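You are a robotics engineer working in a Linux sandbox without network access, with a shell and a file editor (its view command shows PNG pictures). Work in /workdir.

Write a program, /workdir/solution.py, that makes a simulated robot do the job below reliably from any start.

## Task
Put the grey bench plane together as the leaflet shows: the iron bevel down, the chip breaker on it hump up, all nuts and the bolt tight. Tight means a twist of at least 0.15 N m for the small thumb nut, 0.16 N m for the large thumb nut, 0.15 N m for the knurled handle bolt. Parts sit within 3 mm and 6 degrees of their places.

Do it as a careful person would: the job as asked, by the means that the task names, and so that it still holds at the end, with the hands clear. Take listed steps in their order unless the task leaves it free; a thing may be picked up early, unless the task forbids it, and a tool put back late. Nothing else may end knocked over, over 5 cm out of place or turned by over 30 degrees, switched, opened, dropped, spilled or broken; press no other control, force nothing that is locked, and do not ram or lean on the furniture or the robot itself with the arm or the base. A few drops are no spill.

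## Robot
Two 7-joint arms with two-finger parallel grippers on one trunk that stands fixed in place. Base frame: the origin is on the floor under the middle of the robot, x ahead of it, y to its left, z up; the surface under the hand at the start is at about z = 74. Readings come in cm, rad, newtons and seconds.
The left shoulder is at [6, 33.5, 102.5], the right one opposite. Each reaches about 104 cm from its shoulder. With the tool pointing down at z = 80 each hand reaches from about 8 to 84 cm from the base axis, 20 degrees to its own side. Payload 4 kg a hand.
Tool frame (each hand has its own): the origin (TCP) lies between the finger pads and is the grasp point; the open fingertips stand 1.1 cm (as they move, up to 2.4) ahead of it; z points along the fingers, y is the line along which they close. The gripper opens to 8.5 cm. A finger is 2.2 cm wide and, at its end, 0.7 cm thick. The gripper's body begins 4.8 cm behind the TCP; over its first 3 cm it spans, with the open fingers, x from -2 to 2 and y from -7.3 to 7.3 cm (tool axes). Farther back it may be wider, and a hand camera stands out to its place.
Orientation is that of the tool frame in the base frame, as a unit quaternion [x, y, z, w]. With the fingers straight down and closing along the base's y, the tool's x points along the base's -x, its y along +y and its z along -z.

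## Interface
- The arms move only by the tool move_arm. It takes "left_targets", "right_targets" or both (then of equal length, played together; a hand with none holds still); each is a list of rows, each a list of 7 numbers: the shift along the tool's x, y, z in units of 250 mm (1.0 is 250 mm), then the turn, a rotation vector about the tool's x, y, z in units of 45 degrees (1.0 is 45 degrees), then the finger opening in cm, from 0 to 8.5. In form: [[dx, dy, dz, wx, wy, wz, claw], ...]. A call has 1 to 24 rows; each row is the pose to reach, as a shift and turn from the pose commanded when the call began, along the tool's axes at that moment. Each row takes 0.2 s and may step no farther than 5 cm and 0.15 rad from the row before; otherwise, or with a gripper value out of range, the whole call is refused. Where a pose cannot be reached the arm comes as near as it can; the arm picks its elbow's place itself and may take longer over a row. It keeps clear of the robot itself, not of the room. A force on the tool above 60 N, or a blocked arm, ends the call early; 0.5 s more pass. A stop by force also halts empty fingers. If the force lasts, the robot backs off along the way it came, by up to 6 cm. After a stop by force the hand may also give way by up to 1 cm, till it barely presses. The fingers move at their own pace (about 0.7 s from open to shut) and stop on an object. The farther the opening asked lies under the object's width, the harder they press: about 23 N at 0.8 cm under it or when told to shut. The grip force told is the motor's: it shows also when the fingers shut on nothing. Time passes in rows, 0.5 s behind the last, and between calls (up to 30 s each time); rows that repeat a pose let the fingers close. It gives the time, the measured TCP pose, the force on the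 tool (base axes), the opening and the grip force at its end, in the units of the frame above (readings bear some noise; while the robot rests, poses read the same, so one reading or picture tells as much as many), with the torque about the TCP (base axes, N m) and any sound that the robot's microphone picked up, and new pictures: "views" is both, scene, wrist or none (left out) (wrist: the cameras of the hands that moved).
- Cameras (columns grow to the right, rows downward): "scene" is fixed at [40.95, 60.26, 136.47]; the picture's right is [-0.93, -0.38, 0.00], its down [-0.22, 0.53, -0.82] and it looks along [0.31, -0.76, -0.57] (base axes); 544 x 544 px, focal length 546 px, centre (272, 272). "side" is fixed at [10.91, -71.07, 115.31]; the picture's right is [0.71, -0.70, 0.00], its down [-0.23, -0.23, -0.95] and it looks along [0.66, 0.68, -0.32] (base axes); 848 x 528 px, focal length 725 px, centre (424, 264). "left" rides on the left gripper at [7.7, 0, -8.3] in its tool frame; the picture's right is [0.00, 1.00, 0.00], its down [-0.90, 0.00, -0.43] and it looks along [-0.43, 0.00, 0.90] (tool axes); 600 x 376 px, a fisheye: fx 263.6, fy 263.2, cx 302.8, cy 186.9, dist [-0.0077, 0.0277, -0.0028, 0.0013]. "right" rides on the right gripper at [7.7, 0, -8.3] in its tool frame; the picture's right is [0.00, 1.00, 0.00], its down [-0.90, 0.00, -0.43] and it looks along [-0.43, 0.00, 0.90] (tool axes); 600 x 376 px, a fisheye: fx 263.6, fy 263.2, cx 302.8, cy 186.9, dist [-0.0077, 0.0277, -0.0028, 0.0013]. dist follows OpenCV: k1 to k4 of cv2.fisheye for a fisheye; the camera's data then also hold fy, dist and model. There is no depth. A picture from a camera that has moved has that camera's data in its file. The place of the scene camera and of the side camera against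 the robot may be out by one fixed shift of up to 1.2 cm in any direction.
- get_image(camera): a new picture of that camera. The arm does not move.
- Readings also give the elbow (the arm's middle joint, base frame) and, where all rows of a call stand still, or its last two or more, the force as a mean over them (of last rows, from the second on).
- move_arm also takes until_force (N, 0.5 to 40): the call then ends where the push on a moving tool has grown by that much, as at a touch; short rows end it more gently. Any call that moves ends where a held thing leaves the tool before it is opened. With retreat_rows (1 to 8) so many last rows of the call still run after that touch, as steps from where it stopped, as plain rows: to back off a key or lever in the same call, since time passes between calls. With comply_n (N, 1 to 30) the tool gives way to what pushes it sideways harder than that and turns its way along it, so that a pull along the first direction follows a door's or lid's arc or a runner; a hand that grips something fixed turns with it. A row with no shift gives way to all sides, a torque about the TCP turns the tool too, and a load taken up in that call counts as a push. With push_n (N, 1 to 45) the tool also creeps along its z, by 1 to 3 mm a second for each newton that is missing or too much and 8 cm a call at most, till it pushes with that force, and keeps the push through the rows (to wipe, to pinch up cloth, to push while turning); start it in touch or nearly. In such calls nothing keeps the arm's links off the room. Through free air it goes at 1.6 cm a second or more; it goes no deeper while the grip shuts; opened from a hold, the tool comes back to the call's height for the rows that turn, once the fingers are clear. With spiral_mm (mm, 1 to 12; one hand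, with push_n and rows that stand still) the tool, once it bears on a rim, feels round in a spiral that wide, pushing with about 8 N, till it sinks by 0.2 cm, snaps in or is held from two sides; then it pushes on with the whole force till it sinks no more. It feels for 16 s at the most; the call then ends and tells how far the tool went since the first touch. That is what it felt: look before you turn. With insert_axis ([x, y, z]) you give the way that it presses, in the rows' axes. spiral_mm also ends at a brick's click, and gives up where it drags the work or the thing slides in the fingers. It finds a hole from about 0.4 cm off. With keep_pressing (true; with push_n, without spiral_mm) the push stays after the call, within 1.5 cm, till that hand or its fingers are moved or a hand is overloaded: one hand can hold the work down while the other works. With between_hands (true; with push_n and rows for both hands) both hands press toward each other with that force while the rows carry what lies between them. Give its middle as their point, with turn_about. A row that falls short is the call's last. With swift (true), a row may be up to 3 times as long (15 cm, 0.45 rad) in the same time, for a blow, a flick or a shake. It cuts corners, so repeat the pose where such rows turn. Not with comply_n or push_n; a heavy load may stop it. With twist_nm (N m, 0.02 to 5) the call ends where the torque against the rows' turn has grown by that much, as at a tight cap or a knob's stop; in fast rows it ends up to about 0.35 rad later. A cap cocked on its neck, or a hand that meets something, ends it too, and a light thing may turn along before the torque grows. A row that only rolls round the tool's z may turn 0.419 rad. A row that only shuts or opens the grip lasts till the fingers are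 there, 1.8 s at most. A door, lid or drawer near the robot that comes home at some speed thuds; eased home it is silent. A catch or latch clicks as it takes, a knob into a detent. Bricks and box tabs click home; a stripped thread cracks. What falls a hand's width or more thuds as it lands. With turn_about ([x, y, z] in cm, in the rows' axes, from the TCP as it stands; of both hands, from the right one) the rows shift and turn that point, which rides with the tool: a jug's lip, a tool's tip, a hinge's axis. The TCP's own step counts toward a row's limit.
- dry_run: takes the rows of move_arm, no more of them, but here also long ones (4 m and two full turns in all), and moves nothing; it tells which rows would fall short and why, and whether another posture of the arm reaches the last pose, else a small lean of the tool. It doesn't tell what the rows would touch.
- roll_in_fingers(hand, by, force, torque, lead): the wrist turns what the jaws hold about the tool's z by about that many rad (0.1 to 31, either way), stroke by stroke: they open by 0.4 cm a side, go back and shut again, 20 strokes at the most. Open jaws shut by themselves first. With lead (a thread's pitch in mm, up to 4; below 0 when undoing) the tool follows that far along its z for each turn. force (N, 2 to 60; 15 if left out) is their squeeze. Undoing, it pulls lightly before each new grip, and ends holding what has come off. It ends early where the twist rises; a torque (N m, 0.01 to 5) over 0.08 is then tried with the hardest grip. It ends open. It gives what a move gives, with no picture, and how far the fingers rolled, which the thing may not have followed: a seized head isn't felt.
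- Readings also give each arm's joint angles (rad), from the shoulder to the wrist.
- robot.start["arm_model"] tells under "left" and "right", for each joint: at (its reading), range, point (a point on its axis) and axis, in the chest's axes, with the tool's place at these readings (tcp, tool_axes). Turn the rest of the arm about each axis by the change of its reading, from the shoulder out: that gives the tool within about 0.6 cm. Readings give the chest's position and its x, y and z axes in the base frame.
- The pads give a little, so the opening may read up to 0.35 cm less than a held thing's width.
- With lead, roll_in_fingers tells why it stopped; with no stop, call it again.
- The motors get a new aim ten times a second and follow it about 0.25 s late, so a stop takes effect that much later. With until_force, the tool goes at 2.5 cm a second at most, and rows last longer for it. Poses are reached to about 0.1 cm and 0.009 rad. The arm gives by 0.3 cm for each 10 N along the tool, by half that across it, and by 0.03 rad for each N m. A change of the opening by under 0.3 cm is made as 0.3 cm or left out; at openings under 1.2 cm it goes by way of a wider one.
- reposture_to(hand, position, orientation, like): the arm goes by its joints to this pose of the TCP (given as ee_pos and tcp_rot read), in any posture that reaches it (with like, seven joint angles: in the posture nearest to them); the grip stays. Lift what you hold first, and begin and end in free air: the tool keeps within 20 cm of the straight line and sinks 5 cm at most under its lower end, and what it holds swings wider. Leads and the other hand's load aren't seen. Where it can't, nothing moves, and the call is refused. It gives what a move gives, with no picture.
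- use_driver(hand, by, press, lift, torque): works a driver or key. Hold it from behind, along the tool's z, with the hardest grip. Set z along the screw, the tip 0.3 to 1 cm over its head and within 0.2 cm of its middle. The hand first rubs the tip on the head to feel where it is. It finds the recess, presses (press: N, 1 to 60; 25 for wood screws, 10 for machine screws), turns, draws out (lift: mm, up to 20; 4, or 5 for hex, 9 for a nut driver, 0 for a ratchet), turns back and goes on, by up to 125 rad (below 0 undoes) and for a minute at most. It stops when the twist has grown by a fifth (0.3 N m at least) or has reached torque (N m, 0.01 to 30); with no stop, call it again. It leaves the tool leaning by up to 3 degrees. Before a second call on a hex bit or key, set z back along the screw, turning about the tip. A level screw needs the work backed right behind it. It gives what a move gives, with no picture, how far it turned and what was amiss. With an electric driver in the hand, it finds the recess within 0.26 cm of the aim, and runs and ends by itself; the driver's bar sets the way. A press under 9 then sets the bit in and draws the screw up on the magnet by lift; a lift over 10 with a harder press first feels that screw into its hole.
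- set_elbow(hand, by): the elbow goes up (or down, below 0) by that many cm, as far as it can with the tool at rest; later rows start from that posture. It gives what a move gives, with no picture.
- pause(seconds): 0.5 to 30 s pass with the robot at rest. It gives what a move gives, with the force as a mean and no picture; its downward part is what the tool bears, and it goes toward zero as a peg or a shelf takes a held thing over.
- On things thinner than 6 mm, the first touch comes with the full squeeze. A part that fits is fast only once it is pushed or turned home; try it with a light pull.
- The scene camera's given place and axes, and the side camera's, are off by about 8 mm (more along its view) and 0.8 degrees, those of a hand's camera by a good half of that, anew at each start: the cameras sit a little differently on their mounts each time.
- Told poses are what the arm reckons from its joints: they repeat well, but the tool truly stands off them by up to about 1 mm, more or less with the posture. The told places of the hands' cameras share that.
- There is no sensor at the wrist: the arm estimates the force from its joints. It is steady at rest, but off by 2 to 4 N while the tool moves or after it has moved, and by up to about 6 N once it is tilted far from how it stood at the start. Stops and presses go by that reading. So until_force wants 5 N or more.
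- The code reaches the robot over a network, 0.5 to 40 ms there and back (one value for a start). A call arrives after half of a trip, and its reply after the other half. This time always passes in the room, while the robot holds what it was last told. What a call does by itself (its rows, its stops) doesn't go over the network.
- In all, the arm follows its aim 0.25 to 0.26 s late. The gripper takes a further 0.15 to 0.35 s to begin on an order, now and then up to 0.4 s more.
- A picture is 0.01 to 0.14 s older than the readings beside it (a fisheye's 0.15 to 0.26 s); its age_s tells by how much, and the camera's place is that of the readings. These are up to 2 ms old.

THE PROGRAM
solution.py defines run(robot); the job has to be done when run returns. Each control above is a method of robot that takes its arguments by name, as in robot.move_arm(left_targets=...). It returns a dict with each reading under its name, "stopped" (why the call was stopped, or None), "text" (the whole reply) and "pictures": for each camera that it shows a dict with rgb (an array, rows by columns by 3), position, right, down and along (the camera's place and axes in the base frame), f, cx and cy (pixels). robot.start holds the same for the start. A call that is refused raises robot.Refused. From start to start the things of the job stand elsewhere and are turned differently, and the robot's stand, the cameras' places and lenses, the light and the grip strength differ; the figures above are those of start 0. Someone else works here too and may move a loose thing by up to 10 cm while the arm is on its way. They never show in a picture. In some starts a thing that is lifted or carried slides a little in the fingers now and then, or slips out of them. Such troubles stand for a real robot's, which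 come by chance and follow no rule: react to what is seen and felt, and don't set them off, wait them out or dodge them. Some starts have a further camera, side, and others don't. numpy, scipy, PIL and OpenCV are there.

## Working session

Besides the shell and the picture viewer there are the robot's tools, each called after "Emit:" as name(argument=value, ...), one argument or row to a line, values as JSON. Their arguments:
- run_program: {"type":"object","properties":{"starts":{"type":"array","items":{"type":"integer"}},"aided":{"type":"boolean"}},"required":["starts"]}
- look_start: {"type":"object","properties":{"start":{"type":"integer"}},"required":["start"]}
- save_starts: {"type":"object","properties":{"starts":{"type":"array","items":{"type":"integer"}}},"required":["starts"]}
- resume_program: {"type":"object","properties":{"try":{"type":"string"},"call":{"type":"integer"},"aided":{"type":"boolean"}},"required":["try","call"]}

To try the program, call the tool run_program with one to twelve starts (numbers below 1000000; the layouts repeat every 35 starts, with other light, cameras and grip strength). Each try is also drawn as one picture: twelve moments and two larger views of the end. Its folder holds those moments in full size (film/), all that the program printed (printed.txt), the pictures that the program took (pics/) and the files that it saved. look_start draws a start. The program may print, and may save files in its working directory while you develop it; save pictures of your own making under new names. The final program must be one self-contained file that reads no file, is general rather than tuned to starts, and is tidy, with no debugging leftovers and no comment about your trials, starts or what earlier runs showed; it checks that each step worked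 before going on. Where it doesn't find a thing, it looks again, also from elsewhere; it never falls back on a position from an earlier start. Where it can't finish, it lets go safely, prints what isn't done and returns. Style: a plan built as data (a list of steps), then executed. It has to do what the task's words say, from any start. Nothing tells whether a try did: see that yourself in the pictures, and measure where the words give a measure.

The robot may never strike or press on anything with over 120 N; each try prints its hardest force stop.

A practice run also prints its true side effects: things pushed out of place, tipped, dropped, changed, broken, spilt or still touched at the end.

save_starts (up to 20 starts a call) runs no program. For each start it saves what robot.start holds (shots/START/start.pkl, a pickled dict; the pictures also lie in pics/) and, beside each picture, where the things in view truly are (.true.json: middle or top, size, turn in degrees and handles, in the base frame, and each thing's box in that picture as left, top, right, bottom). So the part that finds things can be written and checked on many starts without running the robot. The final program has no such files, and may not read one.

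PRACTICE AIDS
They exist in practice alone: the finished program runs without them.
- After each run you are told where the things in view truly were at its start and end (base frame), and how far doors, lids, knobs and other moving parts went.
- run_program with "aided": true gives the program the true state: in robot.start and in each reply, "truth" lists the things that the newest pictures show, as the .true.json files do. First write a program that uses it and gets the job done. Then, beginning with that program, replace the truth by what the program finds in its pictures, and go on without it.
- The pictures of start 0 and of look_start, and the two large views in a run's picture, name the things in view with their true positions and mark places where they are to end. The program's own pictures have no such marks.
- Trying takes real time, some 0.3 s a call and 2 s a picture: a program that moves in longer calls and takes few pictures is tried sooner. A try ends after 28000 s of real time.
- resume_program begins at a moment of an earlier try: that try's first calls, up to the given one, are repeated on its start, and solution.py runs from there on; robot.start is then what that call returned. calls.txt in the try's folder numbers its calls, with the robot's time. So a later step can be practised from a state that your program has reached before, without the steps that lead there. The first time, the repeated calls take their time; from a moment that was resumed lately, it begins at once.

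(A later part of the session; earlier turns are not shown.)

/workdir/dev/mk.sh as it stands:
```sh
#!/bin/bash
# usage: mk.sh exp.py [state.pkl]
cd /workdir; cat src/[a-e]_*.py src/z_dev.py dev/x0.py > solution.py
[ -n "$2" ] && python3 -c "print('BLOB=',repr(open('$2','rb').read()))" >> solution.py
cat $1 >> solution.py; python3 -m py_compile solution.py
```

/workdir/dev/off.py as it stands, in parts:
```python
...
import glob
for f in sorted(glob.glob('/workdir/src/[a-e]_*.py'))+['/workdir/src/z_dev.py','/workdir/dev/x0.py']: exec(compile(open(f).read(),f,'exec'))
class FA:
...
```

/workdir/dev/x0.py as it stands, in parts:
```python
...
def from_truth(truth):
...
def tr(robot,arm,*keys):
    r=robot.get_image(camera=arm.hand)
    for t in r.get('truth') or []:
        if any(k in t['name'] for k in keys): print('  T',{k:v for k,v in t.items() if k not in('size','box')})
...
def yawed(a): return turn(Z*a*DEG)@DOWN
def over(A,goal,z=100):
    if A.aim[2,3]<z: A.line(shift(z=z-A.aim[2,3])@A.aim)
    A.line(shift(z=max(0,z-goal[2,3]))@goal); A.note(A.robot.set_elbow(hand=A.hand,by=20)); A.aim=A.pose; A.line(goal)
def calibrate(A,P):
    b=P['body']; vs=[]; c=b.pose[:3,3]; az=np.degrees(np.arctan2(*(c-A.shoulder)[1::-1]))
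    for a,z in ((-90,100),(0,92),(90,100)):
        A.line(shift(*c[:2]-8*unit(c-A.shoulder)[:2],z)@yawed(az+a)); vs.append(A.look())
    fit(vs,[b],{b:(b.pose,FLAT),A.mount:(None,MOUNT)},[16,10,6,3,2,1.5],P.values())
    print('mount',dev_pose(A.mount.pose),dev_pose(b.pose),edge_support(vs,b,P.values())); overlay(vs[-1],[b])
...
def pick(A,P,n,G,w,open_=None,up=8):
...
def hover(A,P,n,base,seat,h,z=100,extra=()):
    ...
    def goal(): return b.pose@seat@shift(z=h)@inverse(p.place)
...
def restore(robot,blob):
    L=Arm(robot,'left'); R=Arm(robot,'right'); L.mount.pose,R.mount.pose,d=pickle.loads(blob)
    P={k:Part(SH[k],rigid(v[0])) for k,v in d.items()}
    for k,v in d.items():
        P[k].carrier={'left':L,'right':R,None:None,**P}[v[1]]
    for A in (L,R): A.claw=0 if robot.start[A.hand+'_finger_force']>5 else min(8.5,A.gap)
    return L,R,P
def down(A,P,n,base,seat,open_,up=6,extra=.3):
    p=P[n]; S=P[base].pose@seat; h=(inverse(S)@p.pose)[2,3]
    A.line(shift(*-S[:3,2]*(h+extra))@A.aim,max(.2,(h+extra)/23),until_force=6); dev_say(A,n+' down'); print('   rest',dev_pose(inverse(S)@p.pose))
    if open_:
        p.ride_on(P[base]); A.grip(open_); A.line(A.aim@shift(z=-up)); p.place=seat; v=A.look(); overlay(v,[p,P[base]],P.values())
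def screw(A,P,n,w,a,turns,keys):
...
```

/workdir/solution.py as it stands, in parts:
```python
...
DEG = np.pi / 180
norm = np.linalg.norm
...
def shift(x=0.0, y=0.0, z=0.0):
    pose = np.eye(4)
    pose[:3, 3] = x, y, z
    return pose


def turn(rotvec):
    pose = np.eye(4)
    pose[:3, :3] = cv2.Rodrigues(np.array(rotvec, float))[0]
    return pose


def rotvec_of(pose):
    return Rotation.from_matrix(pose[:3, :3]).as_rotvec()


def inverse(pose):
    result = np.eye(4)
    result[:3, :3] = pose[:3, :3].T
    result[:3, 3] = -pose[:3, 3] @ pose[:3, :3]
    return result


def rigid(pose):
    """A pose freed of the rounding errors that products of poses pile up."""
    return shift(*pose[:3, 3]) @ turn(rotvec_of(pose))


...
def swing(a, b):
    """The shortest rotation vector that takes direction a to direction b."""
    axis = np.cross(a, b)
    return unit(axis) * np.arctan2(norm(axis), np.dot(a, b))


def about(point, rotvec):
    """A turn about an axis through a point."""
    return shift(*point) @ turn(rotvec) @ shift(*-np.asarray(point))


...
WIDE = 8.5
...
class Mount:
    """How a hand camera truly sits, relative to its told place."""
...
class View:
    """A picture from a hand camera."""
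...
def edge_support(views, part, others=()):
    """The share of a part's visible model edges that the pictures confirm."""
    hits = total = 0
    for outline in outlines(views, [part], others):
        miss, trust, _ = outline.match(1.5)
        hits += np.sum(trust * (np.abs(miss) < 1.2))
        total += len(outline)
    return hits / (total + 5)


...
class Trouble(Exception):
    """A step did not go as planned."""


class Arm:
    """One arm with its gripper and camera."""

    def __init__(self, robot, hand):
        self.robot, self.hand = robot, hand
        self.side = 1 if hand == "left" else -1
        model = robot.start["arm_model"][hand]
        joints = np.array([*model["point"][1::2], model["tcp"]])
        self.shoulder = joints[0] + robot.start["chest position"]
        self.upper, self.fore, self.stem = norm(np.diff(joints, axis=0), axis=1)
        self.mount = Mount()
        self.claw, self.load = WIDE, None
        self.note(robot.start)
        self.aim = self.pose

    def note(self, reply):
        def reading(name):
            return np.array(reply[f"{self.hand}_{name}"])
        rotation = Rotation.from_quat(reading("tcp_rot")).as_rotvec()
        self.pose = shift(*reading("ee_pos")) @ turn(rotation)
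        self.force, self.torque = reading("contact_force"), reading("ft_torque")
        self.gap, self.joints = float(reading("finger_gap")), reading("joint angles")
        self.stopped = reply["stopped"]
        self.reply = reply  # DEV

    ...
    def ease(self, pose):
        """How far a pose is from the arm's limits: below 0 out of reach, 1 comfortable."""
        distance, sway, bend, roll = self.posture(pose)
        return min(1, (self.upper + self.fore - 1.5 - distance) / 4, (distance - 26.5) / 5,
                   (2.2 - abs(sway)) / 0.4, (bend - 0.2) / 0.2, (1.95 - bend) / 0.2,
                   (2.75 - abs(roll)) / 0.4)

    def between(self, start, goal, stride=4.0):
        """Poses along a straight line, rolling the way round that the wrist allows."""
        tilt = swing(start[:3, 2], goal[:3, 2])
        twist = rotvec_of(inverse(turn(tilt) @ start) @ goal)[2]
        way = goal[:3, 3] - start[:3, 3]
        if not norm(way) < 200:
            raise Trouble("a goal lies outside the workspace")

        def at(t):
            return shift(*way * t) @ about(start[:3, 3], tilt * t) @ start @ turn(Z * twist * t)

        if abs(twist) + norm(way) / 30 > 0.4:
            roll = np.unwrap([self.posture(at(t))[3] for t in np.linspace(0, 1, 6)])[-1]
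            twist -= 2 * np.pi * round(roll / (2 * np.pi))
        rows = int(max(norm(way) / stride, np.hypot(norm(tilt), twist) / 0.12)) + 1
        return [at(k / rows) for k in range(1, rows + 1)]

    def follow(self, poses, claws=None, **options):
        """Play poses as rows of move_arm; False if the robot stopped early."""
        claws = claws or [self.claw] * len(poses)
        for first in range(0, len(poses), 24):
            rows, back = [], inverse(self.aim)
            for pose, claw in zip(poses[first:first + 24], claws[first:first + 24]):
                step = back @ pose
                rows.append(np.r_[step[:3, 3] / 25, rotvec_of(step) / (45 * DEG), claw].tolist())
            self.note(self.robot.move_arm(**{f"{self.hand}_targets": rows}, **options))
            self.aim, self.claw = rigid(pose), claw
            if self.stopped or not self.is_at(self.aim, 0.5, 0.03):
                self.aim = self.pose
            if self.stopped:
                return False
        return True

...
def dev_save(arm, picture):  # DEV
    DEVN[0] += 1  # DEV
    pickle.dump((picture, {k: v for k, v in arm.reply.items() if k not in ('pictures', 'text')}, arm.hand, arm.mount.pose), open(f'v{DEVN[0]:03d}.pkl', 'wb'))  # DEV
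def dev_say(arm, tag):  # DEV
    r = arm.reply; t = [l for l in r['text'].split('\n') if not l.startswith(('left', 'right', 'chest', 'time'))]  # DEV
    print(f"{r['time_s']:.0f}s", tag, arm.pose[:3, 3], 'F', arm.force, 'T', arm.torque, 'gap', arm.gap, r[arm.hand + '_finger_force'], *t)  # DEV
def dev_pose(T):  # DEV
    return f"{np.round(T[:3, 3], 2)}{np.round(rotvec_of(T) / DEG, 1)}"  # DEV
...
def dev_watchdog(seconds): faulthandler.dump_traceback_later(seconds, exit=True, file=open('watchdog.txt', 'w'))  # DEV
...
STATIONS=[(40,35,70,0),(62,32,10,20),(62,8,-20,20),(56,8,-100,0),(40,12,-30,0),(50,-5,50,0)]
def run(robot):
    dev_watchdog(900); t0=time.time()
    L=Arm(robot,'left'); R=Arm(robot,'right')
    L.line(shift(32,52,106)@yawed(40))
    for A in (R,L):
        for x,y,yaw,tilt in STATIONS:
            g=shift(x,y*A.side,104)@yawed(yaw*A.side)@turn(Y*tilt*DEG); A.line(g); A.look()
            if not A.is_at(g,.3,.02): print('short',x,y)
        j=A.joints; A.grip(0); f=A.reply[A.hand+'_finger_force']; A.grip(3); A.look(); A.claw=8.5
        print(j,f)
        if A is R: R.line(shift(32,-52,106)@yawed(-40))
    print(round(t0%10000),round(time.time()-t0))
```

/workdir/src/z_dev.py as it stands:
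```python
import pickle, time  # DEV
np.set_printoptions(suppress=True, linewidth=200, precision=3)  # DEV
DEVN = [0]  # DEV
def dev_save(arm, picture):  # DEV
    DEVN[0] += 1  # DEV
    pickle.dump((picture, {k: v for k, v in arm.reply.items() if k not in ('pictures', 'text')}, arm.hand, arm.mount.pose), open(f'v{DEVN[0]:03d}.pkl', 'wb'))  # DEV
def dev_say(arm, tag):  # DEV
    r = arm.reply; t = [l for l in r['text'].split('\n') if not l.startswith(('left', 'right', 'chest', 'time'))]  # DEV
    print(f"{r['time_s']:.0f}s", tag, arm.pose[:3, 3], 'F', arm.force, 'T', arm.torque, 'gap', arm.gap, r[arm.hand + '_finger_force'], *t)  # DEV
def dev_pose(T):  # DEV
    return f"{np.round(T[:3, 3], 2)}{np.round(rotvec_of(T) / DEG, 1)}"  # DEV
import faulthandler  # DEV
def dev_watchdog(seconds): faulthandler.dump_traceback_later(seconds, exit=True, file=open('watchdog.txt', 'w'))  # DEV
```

View /tmp/a.png

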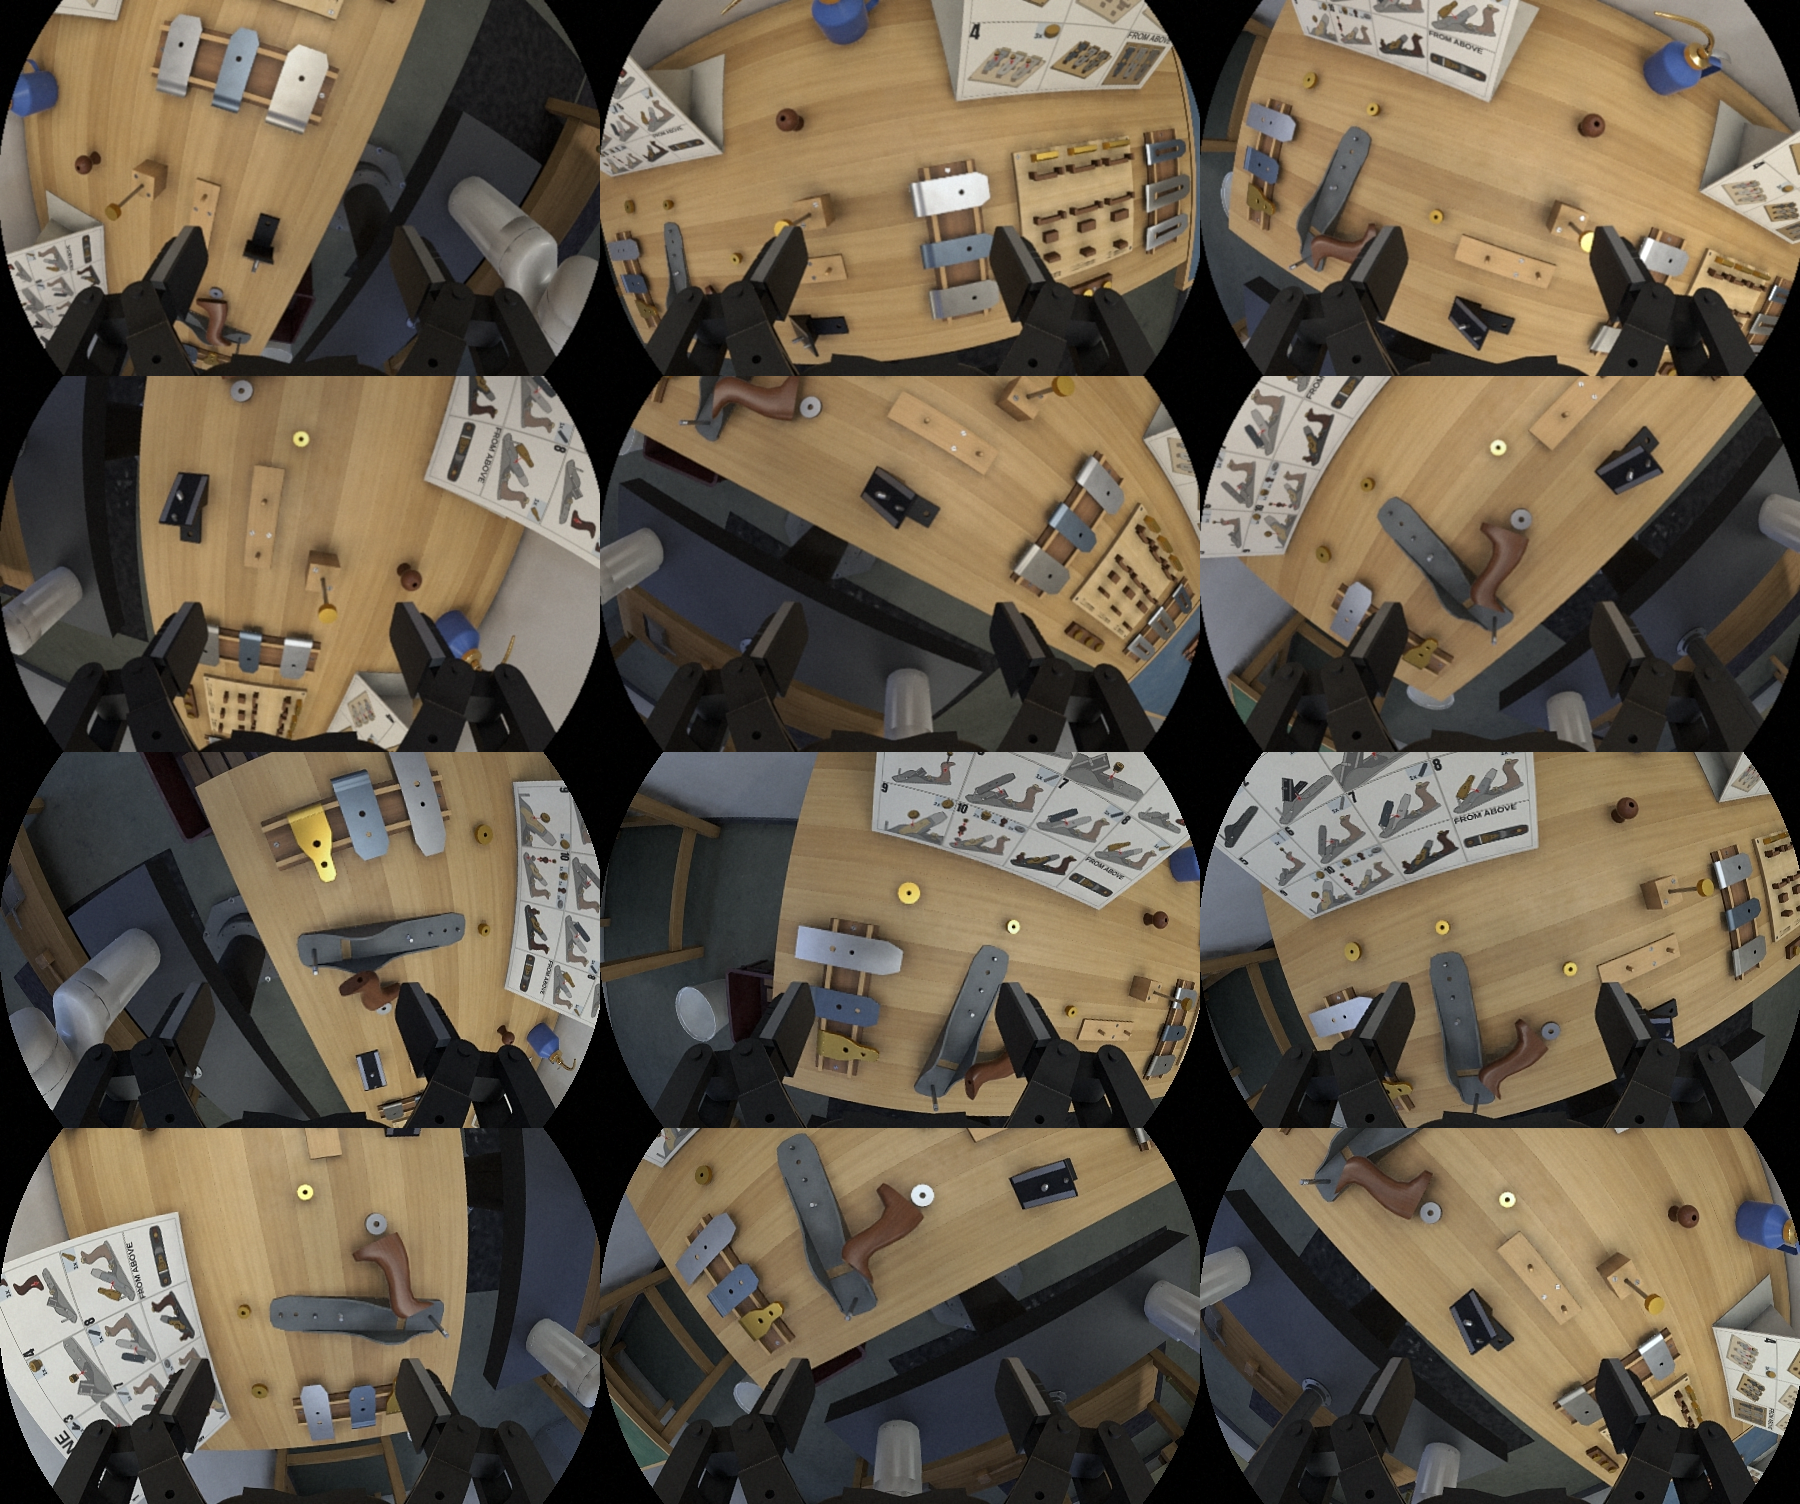

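```bash
cd /workdir; cat > src/e_motion.py <<'EOF'


# ------------------------------------------------------------------ motion

DOWN = turn(X * np.pi)


def pointing_down(x, y, z, yaw):
    """The tool pointing down, with its camera on the side that the yaw names."""
    return shift(x, y, z) @ turn(Z * yaw) @ DOWN


class Trouble(Exception):
    """A step did not go as planned."""


class Arm:
    """One arm with its gripper and camera."""

    NEAREST, FARTHEST = 27.0, 72.0

    def __init__(self, robot, hand):
        self.robot, self.hand = robot, hand
        self.side = 1 if hand == "left" else -1
        model = robot.start["arm_model"][hand]
        joints = np.array([*model["point"][1::2], model["tcp"]])
        self.shoulder = joints[0] + robot.start["chest position"]
        self.upper, self.fore, self.stem = norm(np.diff(joints, axis=0), axis=1)
        self.home = pointing_down(32, 52 * self.side, 106, 40 * DEG * self.side)
        self.mount = Mount()
        self.claw, self.load = WIDE, None
        self.note(robot.start)
        self.aim = self.pose

    def note(self, reply):
        def reading(name):
            return np.array(reply[f"{self.hand}_{name}"])
        rotation = Rotation.from_quat(reading("tcp_rot")).as_rotvec()
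        self.pose = shift(*reading("ee_pos")) @ turn(rotation)
        self.force, self.torque = reading("contact_force"), reading("ft_torque")
        self.gap, self.squeeze = float(reading("finger_gap")), float(reading("finger_force"))
        self.joints, self.stopped = reading("joint angles"), reply["stopped"]
        self.reply = reply  # DEV

    def wrist(self, pose):
        """The way from the shoulder to the wrist."""
        return pose[:3, 3] - self.stem * pose[:3, 2] - self.shoulder

    def posture(self, pose):
        """The joint angles that reach a pose with the elbow up."""
        x, y, z = self.wrist(pose)
        cosine = (x * x + y * y + z * z - self.upper ** 2 - self.fore ** 2)
        elbow = np.arccos(np.clip(cosine / (2 * self.upper * self.fore), -1, 1))
        heading = np.arctan2(y, x)
        lean = np.arctan2(np.hypot(x, y), z) - np.arctan2(
            self.fore * np.sin(elbow), self.upper + self.fore * np.cos(elbow))
        hand = (turn(Z * heading) @ turn(Y * (lean + elbow))).T @ pose
        sway, roll = np.arctan2(hand[1, 2], hand[0, 2]), np.arctan2(-hand[2, 1], hand[2, 0])
        bend = np.arccos(np.clip(hand[2, 2], -1, 1))
        return np.array([-heading * self.side, lean, 0, elbow, sway * self.side, bend,
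                         roll * self.side])

    def ease(self, pose):
        """How far a pose is from the arm's limits: below 0 out of reach, 1 comfortable."""
        distance, (sway, bend, roll) = norm(self.wrist(pose)), self.posture(pose)[4:]
        return min(1, (self.FARTHEST - distance) / 4, (distance - self.NEAREST) / 5,
                   (2.2 - abs(sway)) / 0.4, (bend - 0.2) / 0.2, (1.95 - bend) / 0.2,
                   (2.6 - abs(roll)) / 0.5)

    def within_reach(self, pose):
        """A pose moved level, towards the shoulder or away, until the arm reaches it."""
        x, y, z = self.wrist(pose)
        near, far = np.sqrt(np.maximum(np.array([self.NEAREST, self.FARTHEST]) ** 2 - z * z, 1))
        scale = np.clip(np.hypot(x, y), near, far) / np.hypot(x, y) - 1
        return shift(x * scale, y * scale) @ pose

    def between(self, start, goal, stride=4.0):
        """Poses along a straight line, rolling the way round that the wrist allows."""
        tilt = swing(start[:3, 2], goal[:3, 2])
        twist = rotvec_of(inverse(turn(tilt) @ start) @ goal)[2]
        way = goal[:3, 3] - start[:3, 3]
        if not norm(way) < 200:
            raise Trouble("a goal lies outside the workspace")

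        def at(t):
            return shift(*way * t) @ about(start[:3, 3], tilt * t) @ start @ turn(Z * twist * t)

        if abs(twist) + norm(way) / 30 > 0.6:
            rolls = np.unwrap([self.posture(at(t))[6] for t in np.linspace(0, 1, 6)])
            twist -= 2 * np.pi * round(self.side * rolls[-1] / (2 * np.pi))
        rows = int(max(norm(way) / stride, np.hypot(norm(tilt), twist) / 0.13)) + 1
        return [at(k / rows) for k in range(1, rows + 1)]

    def follow(self, poses, claws=None, touching=False, **options):
        """Play poses as rows of move_arm; False if the robot stopped early or fell short."""
        claws = claws or [self.claw] * len(poses)
        for first in range(0, len(poses), 24):
            rows, back = [], inverse(self.aim)
            for pose, claw in zip(poses[first:first + 24], claws[first:first + 24]):
                step = back @ pose
                rows.append(np.r_[step[:3, 3] / 25, rotvec_of(step) / (45 * DEG), claw].tolist())
            self.note(self.robot.move_arm(**{f"{self.hand}_targets": rows}, **options))
            self.aim, self.claw = rigid(pose), claw
            arrived = not self.stopped and self.is_at(pose, 1.0, 0.06)
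            if not arrived or not (touching or self.is_at(pose, 0.2, 0.015)):
                self.aim = self.pose
            if not arrived:
                return False
        return True

    def is_at(self, pose, distance, angle):
        error = inverse(pose) @ self.pose
        return norm(error[:3, 3]) < distance and norm(rotvec_of(error)) < angle

    def line(self, goal, stride=4.0, **options):
        return self.follow(self.between(self.aim, goal, stride), **options)

    def slide(self, way, stride=4.0, **options):
        return self.line(shift(*way) @ self.aim, stride, **options)

    def settle(self, goal):
        """Go to a pose close by, and nudge the tool until its reading agrees."""
        self.line(goal, 1.0)
        for _ in range(3):
            error = inverse(self.pose) @ goal
            if norm(error[:2, 3]) < 0.05:
                break
            self.follow([self.aim @ shift(*0.55 * error[:3, 3]) @ turn(0.4 * rotvec_of(error))])

    def reposture(self, pose):
        """Go to a pose in free air by the joints, elbow up; False if the robot finds no way."""
        try:
            self.note(self.robot.reposture_to(
                hand=self.hand, position=pose[:3, 3].tolist(), like=self.posture(pose).tolist(),
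                orientation=Rotation.from_matrix(pose[:3, :3]).as_quat().tolist()))
        except self.robot.Refused:
            print("reposture refused")  # DEV
            return False
        self.aim = self.pose
        return not self.stopped

    def grip(self, claw):
        self.follow([self.aim], [float(np.clip(claw, 0, WIDE))], touching=True)

    def look(self):
        self.note(self.robot.pause(seconds=0.5))
        picture = self.robot.get_image(camera=self.hand)["pictures"][self.hand]
        dev_save(self, picture)  # DEV
        return View(picture, self)
EOF
python3 - <<'EOF'
p='/workdir/dev/x0.py'; s=open(p).read()
s=s.replace("A.note(A.robot.set_elbow(hand=A.hand,by=20)); A.aim=A.pose; ","")
open(p,'w').write(s)
EOF
cat > /tmp/e.py <<'EOF'
def run(robot):
    dev_watchdog(900)
    L=A=Arm(robot,'left'); R=Arm(robot,'right'); P=from_truth(robot.start['truth']); B=P['body']
    print(R.reposture(R.home),R.joints-R.posture(R.pose),R.reply['time_s'],L.reposture(pointing_down(45,20,104,-2)),L.joints-L.posture(L.pose),L.reply['time_s'])
    calibrate(L,P); P={**from_truth(robot.get_image(camera='left')['truth']),**P}
    ang=L.mount.pose[0,3]*1000; d=np.array([np.cos(ang),np.sin(ang),0]); print('dir',d)
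    S=shift(-12.21)
    def rel(n): return dev_pose(inverse(B.pose@S)@P[n].pose)
    for n,G,w,z in (('ring',.15,3.14,.5),('knob',2.3,3.56,1.3)):
        pick(L,P,n,shift(z=G)@yawed(-90),w,up=9); P[n].place=P[n].place@turn(-Z*90*DEG)
        hover(L,P,n,'body',S@shift(z=7.22),.8,90)
        A.slide(d*.25); A.slide(-Z*2,.25,until_force=6); dev_say(A,'rim '+rel(n))
        if A.stopped:
            A.follow([A.aim],push_n=8,spiral_mm=4); dev_say(A,'spiral '+rel(n)); A.aim=A.pose
        down(L,P,n,'body',S@shift(z=z),w+1,9); tr(robot,L,'knob','body')
    n='nut1'; pick(L,P,n,shift(z=.6)@yawed(-90),2.08,up=9); P[n].place=P[n].place@turn(-Z*90*DEG)
    hover(L,P,n,'body',S@shift(z=7.22),.6,90); H=A.pose
    for off in (.26,.2,.15,.1,.05,0):
        A.settle(shift(*d*off)@H@turn(-Z*.35)); a=rel(n); A.slide(-Z*1.2,.15,until_force=6); print(off,a,'touch',rel(n),A.force)
        A.slide(-Z*.15,touching=True); A.follow([A.aim@turn(Z*.35),A.aim@turn(Z*.7)],touching=True); print('   turned',rel(n),A.force); z=A.pose[2,3]
        A.slide(Z*.4,touching=True); print('   pulled',rel(n),A.force,A.stopped)
        if A.pose[2,3]-z<.13: break
        A.slide(Z*.4,.1,until_force=8)
    A.slide(-Z*.25,touching=True); A.follow([A.aim@turn(Z*.35)],touching=True)
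    screw(L,P,n,2.08,1.2,6.5,['small']); A.line(A.aim@shift(z=4)); c=A.aim; A.line(c@turn(-Z*.2))
    for rows in (2,2,2,2,5,5,5,5):
        A.grip(0); A.follow([c@turn(Z*t) for t in np.linspace(-.2,.2,rows+1)[1:]],touching=True); t=A.torque[2]; q=A.squeeze; A.grip(2.8); print(rows,q,round(t,2),round(t-A.torque[2],2)); A.follow([c@turn(-Z*.2)])
    tr(robot,L,'small','body'); A.slide(Z*5)
EOF
dev/mk.sh /tmp/e.py; sed -i 's/^def run(robot):/def run0(robot):/' solution.py; cat >> solution.py <<'EOF'
def run(robot):
    import contextlib
    with open('log.txt','w',1) as f, contextlib.redirect_stdout(f): run0(robot)
EOF
```

```text
(no output)
```

Emit:
run_program(
  starts=[59,94,129,164],
  aided=true,
)

```text
start 59: the program crashed; ended at 151 s after 121 calls; force stops 0; side effects: none; picture: runs/018_start59/film.png
truly, at the start (base frame, cm): grey plane body middle [55.3, 7.7, 77.6], turned -88.0 degrees; plane frog middle [44.5, -16.8, 75.2], turned -90.0 degrees; plane handle middle [62.9, -32.6, 79.7], turned 80.0 degrees; new plane iron middle [64.0, 35.2, 75.7], turned -90.0 degrees; blued chip breaker middle [55.0, 35.1, 75.9], turned -90.0 degrees; brass lever cap middle [47.5, 33.5, 76.0], turned -89.0 degrees; steel knob ring middle [38.9, 17.6, 74.4], turned 121.0 degrees; plane knob middle [40.3, 9.9, 76.6], turned 135.0 degrees; small thumb nut middle [47.8, 9.3, 74.9], turned -2.0 degrees; knurled handle bolt middle [66.0, -23.5, 81.2], turned -90.0 degrees; large thumb nut middle [67.4, 2.9, 74.7], turned 74.0 degrees; small thumb nut middle [46.8, 16.6, 74.9], turned -159.0 degrees; narrow chip breaker middle [56.0, -44.0, 75.6], turned -90.0 degrees; wide chip breaker middle [47.0, -44.0, 75.6], turned -90.0 degrees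; medium chip breaker middle [65.0, -44.0, 75.6], turned -90.0 degrees
truly, at the end (base frame, cm): grey plane body middle [55.3, 7.7, 77.6], turned -88.0 degrees; plane frog middle [44.5, -16.8, 75.2], turned -90.0 degrees; plane handle middle [62.9, -32.6, 79.7], turned 80.0 degrees; new plane iron middle [64.0, 35.2, 75.7], turned -90.0 degrees; blued chip breaker middle [55.0, 35.1, 75.9], turned -90.0 degrees; brass lever cap middle [47.5, 33.5, 76.0], turned -89.0 degrees; steel knob ring middle [54.9, 19.9, 74.9], turned 123.0 degrees; plane knob middle [55.0, 19.9, 77.9], turned 137.0 degrees; small thumb nut middle [55.0, 19.9, 81.9], turned -21.0 degrees; knurled handle bolt middle [66.0, -23.5, 81.2], turned -90.0 degrees; large thumb nut middle [67.4, 2.9, 74.7], turned 74.0 degrees; small thumb nut middle [46.8, 16.6, 74.9], turned -159.0 degrees; plane leaflet middle [84.8, 21.8, 87.3], turned -89.0 degrees; wide chip breaker middle [47.0, -44.0, 75.6], turned -90.0 degrees; narrow chip breaker middle [56.0, -44.0, 75.6], turned -90.0 degrees
Traceback (most recent call last):
  File "solution.py", line 764, in run
    with open('log.txt','w',1) as f, contextlib.redirect_stdout(f): run0(robot)
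                                                                    ~~~~^^^^^^^
  File "solution.py", line 758, in run0
    screw(L,P,n,2.08,1.2,6.5,['small']); A.line(A.aim@shift(z=4)); c=A.aim; A.line(c@turn(-Z*.2))
    ~~~~~^^^^^^^^^^^^^^^^^^^^^^^^^^^^^^
  File "solution.py", line 731, in screw
    z=min(tot/6.28*.125,.5); A.follow(arc(a,-a)); A.grip(claw); A.follow(arc(-a,a)); t1=A.torque; f=A.force; A.grip(w+.7); tot+=2*a
                             ~~~~~~~~^^^^^^^^^^^
  File "solution.py", line 578, in follow
    self.note(self.robot.move_arm(**{f"{self.hand}_targets": rows}, **options))
              ~~~~~~~~~~~~~~~~~~~^^^^^^^^^^^^^^^^^^^^^^^^^^^^^^^^^^^^^^^^^^^^^
Refused: row 1 steps farther than a row can; nothing moved

start 94: the program crashed; ended at 236 s after 174 calls; force stops 0; side effects: none; picture: runs/018_start94/film.png
truly, at the start (base frame, cm): grey plane body middle [55.3, 7.7, 77.6], turned -88.0 degrees; plane frog middle [44.5, -16.8, 75.2], turned -90.0 degrees; plane handle middle [62.9, -32.6, 79.7], turned 80.0 degrees; new plane iron middle [64.0, 35.2, 75.7], turned -90.0 degrees; blued chip breaker middle [55.0, 35.1, 75.9], turned -90.0 degrees; brass lever cap middle [47.5, 33.5, 76.0], turned -89.0 degrees; steel knob ring middle [38.9, 17.6, 74.4], turned 121.0 degrees; plane knob middle [40.3, 9.9, 76.6], turned 135.0 degrees; small thumb nut middle [47.8, 9.3, 74.9], turned -2.0 degrees; knurled handle bolt middle [66.0, -23.5, 81.2], turned -90.0 degrees; large thumb nut middle [67.4, 2.9, 74.7], turned 74.0 degrees; small thumb nut middle [46.8, 16.6, 74.9], turned -159.0 degrees
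truly, at the end (base frame, cm): grey plane body middle [55.3, 7.6, 77.6], turned -88.0 degrees; plane frog middle [44.5, -16.8, 75.2], turned -90.0 degrees; plane handle middle [62.9, -32.6, 79.7], turned 80.0 degrees; new plane iron middle [64.0, 35.2, 75.7], turned -90.0 degrees; blued chip breaker middle [55.0, 35.1, 75.9], turned -90.0 degrees; brass lever cap middle [47.5, 33.5, 76.0], turned -89.0 degrees; steel knob ring middle [55.0, 19.8, 74.9], turned 123.0 degrees; plane knob middle [55.0, 19.7, 77.9], turned 137.0 degrees; small thumb nut middle [55.0, 19.8, 81.4], turned -116.0 degrees; knurled handle bolt middle [66.0, -23.5, 81.2], turned -90.0 degrees; large thumb nut middle [67.4, 2.9, 74.7], turned 74.0 degrees; small thumb nut middle [46.8, 16.6, 74.9], turned -159.0 degrees; plane leaflet middle [84.8, 21.8, 87.3], turned -89.0 degrees; wide chip breaker middle [47.0, -44.0, 75.6], turned -90.0 degrees; narrow chip breaker middle [56.0, -44.0, 75.6], turned -90.0 degrees
Traceback (most recent call last):
  File "solution.py", line 764, in run
    with open('log.txt','w',1) as f, contextlib.redirect_stdout(f): run0(robot)
                                                                    ~~~~^^^^^^^
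  File "solution.py", line 758, in run0
    screw(L,P,n,2.08,1.2,6.5,['small']); A.line(A.aim@shift(z=4)); c=A.aim; A.line(c@turn(-Z*.2))
    ~~~~~^^^^^^^^^^^^^^^^^^^^^^^^^^^^^^
  File "solution.py", line 731, in screw
    z=min(tot/6.28*.125,.5); A.follow(arc(a,-a)); A.grip(claw); A.follow(arc(-a,a)); t1=A.torque; f=A.force; A.grip(w+.7); tot+=2*a
                             ~~~~~~~~^^^^^^^^^^^
  File "solution.py", line 578, in follow
    self.note(self.robot.move_arm(**{f"{self.hand}_targets": rows}, **options))
              ~~~~~~~~~~~~~~~~~~~^^^^^^^^^^^^^^^^^^^^^^^^^^^^^^^^^^^^^^^^^^^^^
Refused: row 1 steps farther than a row can; nothing moved

start 129: the program crashed; ended at 164 s after 125 calls; force stops 0; side effects: np knob on the floor; picture: runs/018_start129/film.png
truly, at the start (base frame, cm): grey plane body middle [55.3, 7.7, 77.6], turned -88.0 degrees; plane frog middle [44.5, -16.8, 75.2], turned -90.0 degrees; plane handle middle [62.9, -32.6, 79.7], turned 80.0 degrees; new plane iron middle [64.0, 35.2, 75.7], turned -90.0 degrees; blued chip breaker middle [55.0, 35.1, 75.9], turned -90.0 degrees; brass lever cap middle [47.5, 33.5, 76.0], turned -89.0 degrees; steel knob ring middle [38.9, 17.6, 74.4], turned 121.0 degrees; plane knob middle [40.3, 9.9, 76.6], turned 135.0 degrees; small thumb nut middle [47.8, 9.3, 74.9], turned -2.0 degrees; knurled handle bolt middle [66.0, -23.5, 81.2], turned -90.0 degrees; large thumb nut middle [67.4, 2.9, 74.7], turned 74.0 degrees; small thumb nut middle [46.8, 16.6, 74.9], turned -159.0 degrees
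truly, at the end (base frame, cm): grey plane body middle [55.3, 8.1, 77.6], turned -90.0 degrees; plane frog middle [44.5, -16.8, 75.2], turned -90.0 degrees; plane handle middle [62.9, -32.6, 79.7], turned 80.0 degrees; new plane iron middle [64.0, 35.2, 75.7], turned -90.0 degrees; blued chip breaker middle [55.0, 35.1, 75.9], turned -90.0 degrees; brass lever cap middle [47.5, 33.5, 76.0], turned -89.0 degrees; steel knob ring middle [55.3, 20.3, 74.9], turned 125.0 degrees; plane knob middle [87.5, -31.3, 2.6], turned -163.0 degrees; small thumb nut middle [55.3, 20.3, 81.8], turned 69.0 degrees; knurled handle bolt middle [66.0, -23.5, 81.2], turned -90.0 degrees; large thumb nut middle [67.4, 2.9, 74.7], turned 74.0 degrees; small thumb nut middle [46.8, 16.6, 74.9], turned -159.0 degrees; plane leaflet middle [84.8, 21.8, 87.3], turned -89.0 degrees; wide chip breaker middle [47.0, -44.0, 75.6], turned -90.0 degrees; narrow chip breaker middle [56.0, -44.0, 75.6], turned -90.0 degrees
Traceback (most recent call last):
  File "solution.py", line 764, in run
    with open('log.txt','w',1) as f, contextlib.redirect_stdout(f): run0(robot)
                                                                    ~~~~^^^^^^^
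  File "solution.py", line 758, in run0
    screw(L,P,n,2.08,1.2,6.5,['small']); A.line(A.aim@shift(z=4)); c=A.aim; A.line(c@turn(-Z*.2))
    ~~~~~^^^^^^^^^^^^^^^^^^^^^^^^^^^^^^
  File "solution.py", line 731, in screw
    z=min(tot/6.28*.125,.5); A.follow(arc(a,-a)); A.grip(claw); A.follow(arc(-a,a)); t1=A.torque; f=A.force; A.grip(w+.7); tot+=2*a
                             ~~~~~~~~^^^^^^^^^^^
  File "solution.py", line 578, in follow
    self.note(self.robot.move_arm(**{f"{self.hand}_targets": rows}, **options))
              ~~~~~~~~~~~~~~~~~~~^^^^^^^^^^^^^^^^^^^^^^^^^^^^^^^^^^^^^^^^^^^^^
Refused: row 1 steps farther than a row can; nothing moved

start 164: the program crashed; ended at 140 s after 117 calls; force stops 0; side effects: none; picture: runs/018_start164/film.png
truly, at the start (base frame, cm): grey plane body middle [55.3, 7.7, 77.6], turned -88.0 degrees; plane frog middle [44.5, -16.8, 75.2], turned -90.0 degrees; plane handle middle [62.9, -32.6, 79.7], turned 80.0 degrees; new plane iron middle [64.0, 35.2, 75.7], turned -90.0 degrees; blued chip breaker middle [55.0, 35.1, 75.9], turned -90.0 degrees; brass lever cap middle [47.5, 33.5, 76.0], turned -89.0 degrees; steel knob ring middle [38.9, 17.6, 74.4], turned 121.0 degrees; plane knob middle [40.3, 9.9, 76.6], turned 135.0 degrees; small thumb nut middle [47.8, 9.3, 74.9], turned -2.0 degrees; knurled handle bolt middle [66.0, -23.5, 81.2], turned -90.0 degrees; large thumb nut middle [67.4, 2.9, 74.7], turned 74.0 degrees; small thumb nut middle [46.8, 16.6, 74.9], turned -159.0 degrees; plane leaflet middle [84.8, 21.8, 87.3], turned -89.0 degrees; wide chip breaker middle [47.0, -44.0, 75.6], turned -90.0 degrees; narrow chip breaker middle [56.0, -44.0, 75.6], turned -90.0 degrees
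truly, at the end (base frame, cm): grey plane body middle [55.0, 7.9, 77.6], turned -87.0 degrees; plane frog middle [44.5, -16.8, 75.2], turned -90.0 degrees; plane handle middle [62.9, -32.6, 79.7], turned 80.0 degrees; new plane iron middle [64.0, 35.2, 75.7], turned -90.0 degrees; blued chip breaker middle [55.0, 35.1, 75.9], turned -90.0 degrees; brass lever cap middle [47.5, 33.5, 76.0], turned -89.0 degrees; steel knob ring middle [54.3, 20.0, 74.9], turned 123.0 degrees; plane knob middle [54.3, 20.0, 77.9], turned 139.0 degrees; small thumb nut middle [54.4, 20.1, 81.9], turned -151.0 degrees; knurled handle bolt middle [66.0, -23.5, 81.2], turned -90.0 degrees; large thumb nut middle [67.4, 2.9, 74.7], turned 74.0 degrees; small thumb nut middle [46.8, 16.6, 74.9], turned -159.0 degrees; plane leaflet middle [84.8, 21.8, 87.3], turned -89.0 degrees; wide chip breaker middle [47.0, -44.0, 75.6], turned -90.0 degrees; narrow chip breaker middle [56.0, -44.0, 75.6], turned -90.0 degrees
Traceback (most recent call last):
  File "solution.py", line 764, in run
    with open('log.txt','w',1) as f, contextlib.redirect_stdout(f): run0(robot)
                                                                    ~~~~^^^^^^^
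  File "solution.py", line 758, in run0
    screw(L,P,n,2.08,1.2,6.5,['small']); A.line(A.aim@shift(z=4)); c=A.aim; A.line(c@turn(-Z*.2))
    ~~~~~^^^^^^^^^^^^^^^^^^^^^^^^^^^^^^
  File "solution.py", line 731, in screw
    z=min(tot/6.28*.125,.5); A.follow(arc(a,-a)); A.grip(claw); A.follow(arc(-a,a)); t1=A.torque; f=A.force; A.grip(w+.7); tot+=2*a
                             ~~~~~~~~^^^^^^^^^^^
  File "solution.py", line 578, in follow
    self.note(self.robot.move_arm(**{f"{self.hand}_targets": rows}, **options))
              ~~~~~~~~~~~~~~~~~~~^^^^^^^^^^^^^^^^^^^^^^^^^^^^^^^^^^^^^^^^^^^^^
Refused: row 1 steps farther than a row can; nothing moved
```

```bash
cd /workdir; cat runs/018_start59/log.txt | cut -c1-330
```

```text
True [ 0.085  0.008  0.103 -0.005 -0.002 -0.001  0.019] 8.0 True [-0.029 -0.009 -0.024  0.013  0.006 -0.005  0.001] 11.7
mount [ 0.46  0.12 -0.67][-0.1  0.1 -0.5] [55.39  7.71 73.99][ -0.   -0.  -87.3] 0.85628366
dir [-0.331 -0.944  0.   ]
ring [38.95 17.59 74.  ][-0. -0. -0.] 0.8402729
ring [38.93 17.63 74.  ][-0.  0. -0.] 0.88031566
35s at [38.86 17.65 76.54] F [-1.1 -0.9  0. ] T [ 0.14 -0.15  0.09] gap 5.65 0.1
37s grip [38.93 17.69 76.58] F [-1.  -0.6 -0.1] T [ 0.03 -0.05  0.07] gap 3.2 44.1
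39s lift [38.9  17.64 85.53] F [-0.8  1.6 -2.6] T [-0.37 -0.14  0.05] gap 3.2 43.9
hover err [-0.01 -0.11  0.04][0.  0.1 0.2] dheld [-0.02  0.05 -0.01][ 0.  0. -0.] dbase [-0.02  0.1  -0.09][ 0.  0. -0.] 0.86 0.78
hover err [-0.04 -0.    0.04][0.  0.  0.2] dheld [-0.01  0.   -0.01][ 0.  -0.1 -0. ] dbase [-0.02  0.   -0.02][-0.  0. -0.] 0.86 0.78
48s rim [ 0.07 -0.04  6.07][0.2 0.2 0.2] [54.83 19.88 82.56] F [1.3 2.1 1.2] T [ 0.04 -0.09  0.13] gap 3.2 42.8
54s ring down [54.84 19.88 77.07] F [-1.1  1.1  0.6] T [ 0.   -0.03 -0.02] gap 3.2 43.7 stopped in row 24 (left hand): the force on the tool changed by as much as was asked; the commanded pose now lies on the row's line, as far along as the tool got
   rest [ 0.08 -0.04  0.08][0.1 0.1 0.2]
  T {'name': 'grey plane body', 'centre': [55.3, 7.7, 77.6], 'yaw': -88.0, 'tilt': 0, 'foot_top_z': [74.0, 81.2]}
  T {'name': 'steel knob ring', 'centre': [54.8, 19.8, 74.9], 'yaw': 124.0, 'tilt': 0, 'foot_top_z': [74.5, 75.3]}
  T {'name': 'plane knob', 'centre': [40.3, 9.9, 76.6], 'yaw': 135.0, 'tilt': 0, 'foot_top_z': [74.0, 79.2]}
knob [40.4  9.9 74. ][0. 0. 0.] 0.88156223
knob [40.37  9.89 74.  ][0. 0. 0.] 0.9245157
66s at [40.27  9.86 78.73] F [-1.1 -0.2 -0.7] T [-0.01 -0.29 -0.11] gap 6.08 0.0
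67s grip [40.25  9.89 78.73] F [-1.3  0.2 -0.2] T [ 0.01 -0.35 -0.18] gap 3.48 43.3
69s lift [40.28  9.88 87.76] F [-2.1  0.3 -2.2] T [-0.03 -0.43 -0.1 ] gap 3.48 43.4
hover err [ 0.02  0.02 -0.01][ 0.1 -0.  -0.2] dheld [-0.01 -0.06  0.01][ 0.1  0.  -0. ] dbase [ 0.06 -0.03 -0.02][0. 0. 0.] 0.85 0.75
76s rim [ 0.25 -0.09  7.35][ 0.1 -0.  -0.2] [54.76 19.61 85.95] F [0.  1.  0.4] T [-0.09 -0.08  0.  ] gap 3.48 44.0 stopped in row 6 (left hand): the force on the tool changed by as much as was asked; the commanded pose now lies on the row's line, as far along as the tool got
86s spiral [ 0.06 -0.02  1.41][ 0.  -0.4 -0.6] [54.83 19.85 80.02] F [-1.   1.4  1.6] T [-0.18 -0.03 -0.35] gap 3.48 43.8 the left tool went since the first touch: [0.07, 0.24, -5.93] stopped in row 1 (left hand): it sank and bears again, or is held from two sides; the commanded pose is now the measured one
87s knob down [54.84 19.85 80.02] F [-1.   1.5  1.8] T [-0.21 -0.03 -0.34] gap 3.48 43.7 stopped in row 3 (left hand): the force on the tool changed by as much as was asked; the commanded pose now lies on the row's line, as far along as the tool got
   rest [ 0.06 -0.01  0.11][ 0.  -0.4 -0.6]
  T {'name': 'grey plane body', 'centre': [55.3, 7.7, 77.6], 'yaw': -88.0, 'tilt': 0, 'foot_top_z': [74.0, 81.2]}
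  T {'name': 'steel knob ring', 'centre': [54.8, 19.8, 74.9], 'yaw': 124.0, 'tilt': 0, 'foot_top_z': [74.5, 75.3]}
  T {'name': 'plane knob', 'centre': [54.8, 19.8, 77.9], 'yaw': 137.0, 'tilt': 0, 'foot_top_z': [75.3, 80.5]}
nut1 [47.91  9.36 74.  ][0. 0. 0.] 0.88135594
nut1 [47.89  9.38 74.  ][0. 0. 0.] 0.92122805
99s at [47.87  9.34 77.01] F [-0.5  1.1  0.2] T [-0.2  -0.07 -0.11] gap 4.55 0.0
100s grip [47.92  9.33 77.08] F [-0.5  1.3 -1.1] T [-0.12  0.03 -0.11] gap 2.08 43.4
102s lift [47.93  9.31 86.12] F [ 1.4  1.  -0.5] T [-0.06  0.04 -0.22] gap 2.08 43.8
hover err [ 0.06  0.11 -0.03][-0.3  0.4  0.1] dheld [ 0.    0.11 -0.  ][-0.1  0.3  0. ] dbase [-0.01  0.01  0.01][0. 0. 0.] 0.77 0.79
hover err [ 0.03  0.   -0.02][0.  0.1 0. ] dheld [-0.   -0.04 -0.  ][ 0.   0.1 -0. ] dbase [-0.05 -0.   -0.02][-0.   0.   0.1] 0.75 0.76
0.26 [ 0.27 -0.11  7.8 ][-0.3  0.2 20. ] touch [ 0.27 -0.07  7.31][-0.3  0.2 19.9] [-0.7  1.1  0.3]
   turned [ 0.35 -0.04  7.31][ -0.2   0.  -19.7] [-2.7  1.2  3.9]
   pulled [ 0.35 -0.07  7.5 ][ -0.1   0.1 -19.9] [-1.1  0.9 -0.7] None
0.2 [ 0.24 -0.08  7.72][-0.2  0.  19.8] touch [ 0.26 -0.08  7.34][-0.2  0.  19.8] [-1.   0.2 -0.1]
   turned [ 0.17 -0.01  7.27][  0.2  -0.1 -19.9] [-1.3  3.   0.3]
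   pulled [ 0.19 -0.03  7.44][  0.1   0.2 -20.1] [-2.7  3.2 -0.1] None
0.15 [ 0.21 -0.07  7.79][-0.2  0.  20. ] touch [ 0.15 -0.1   7.26][-0.2  0.2 20. ] [ 0.8  1.8 -0.6]
   turned [ 0.19 -0.07  7.25][  0.2   0.3 -19.9] [-1.5  1.3  3.1]
   pulled [ 0.18 -0.08  7.25][  0.1   0.2 -19.9] [ 1.5  0.6 -4.3] None
[([54.8, 19.8, 82.0], -108.0), ([46.8, 16.6, 74.9], -159.0)]
0.6 1.7 tq -0.22 [ 0.4  0.5 -0.9] [([54.8, 19.9, 82.0], 117.0), ([46.8, 16.6, 74.9], -159.0)] 
1.0 1.7 tq 0.17 [-2.   1.4  0.6] [([55.0, 19.9, 81.9], -21.0), ([46.8, 16.6, 74.9], -159.0)] 
```

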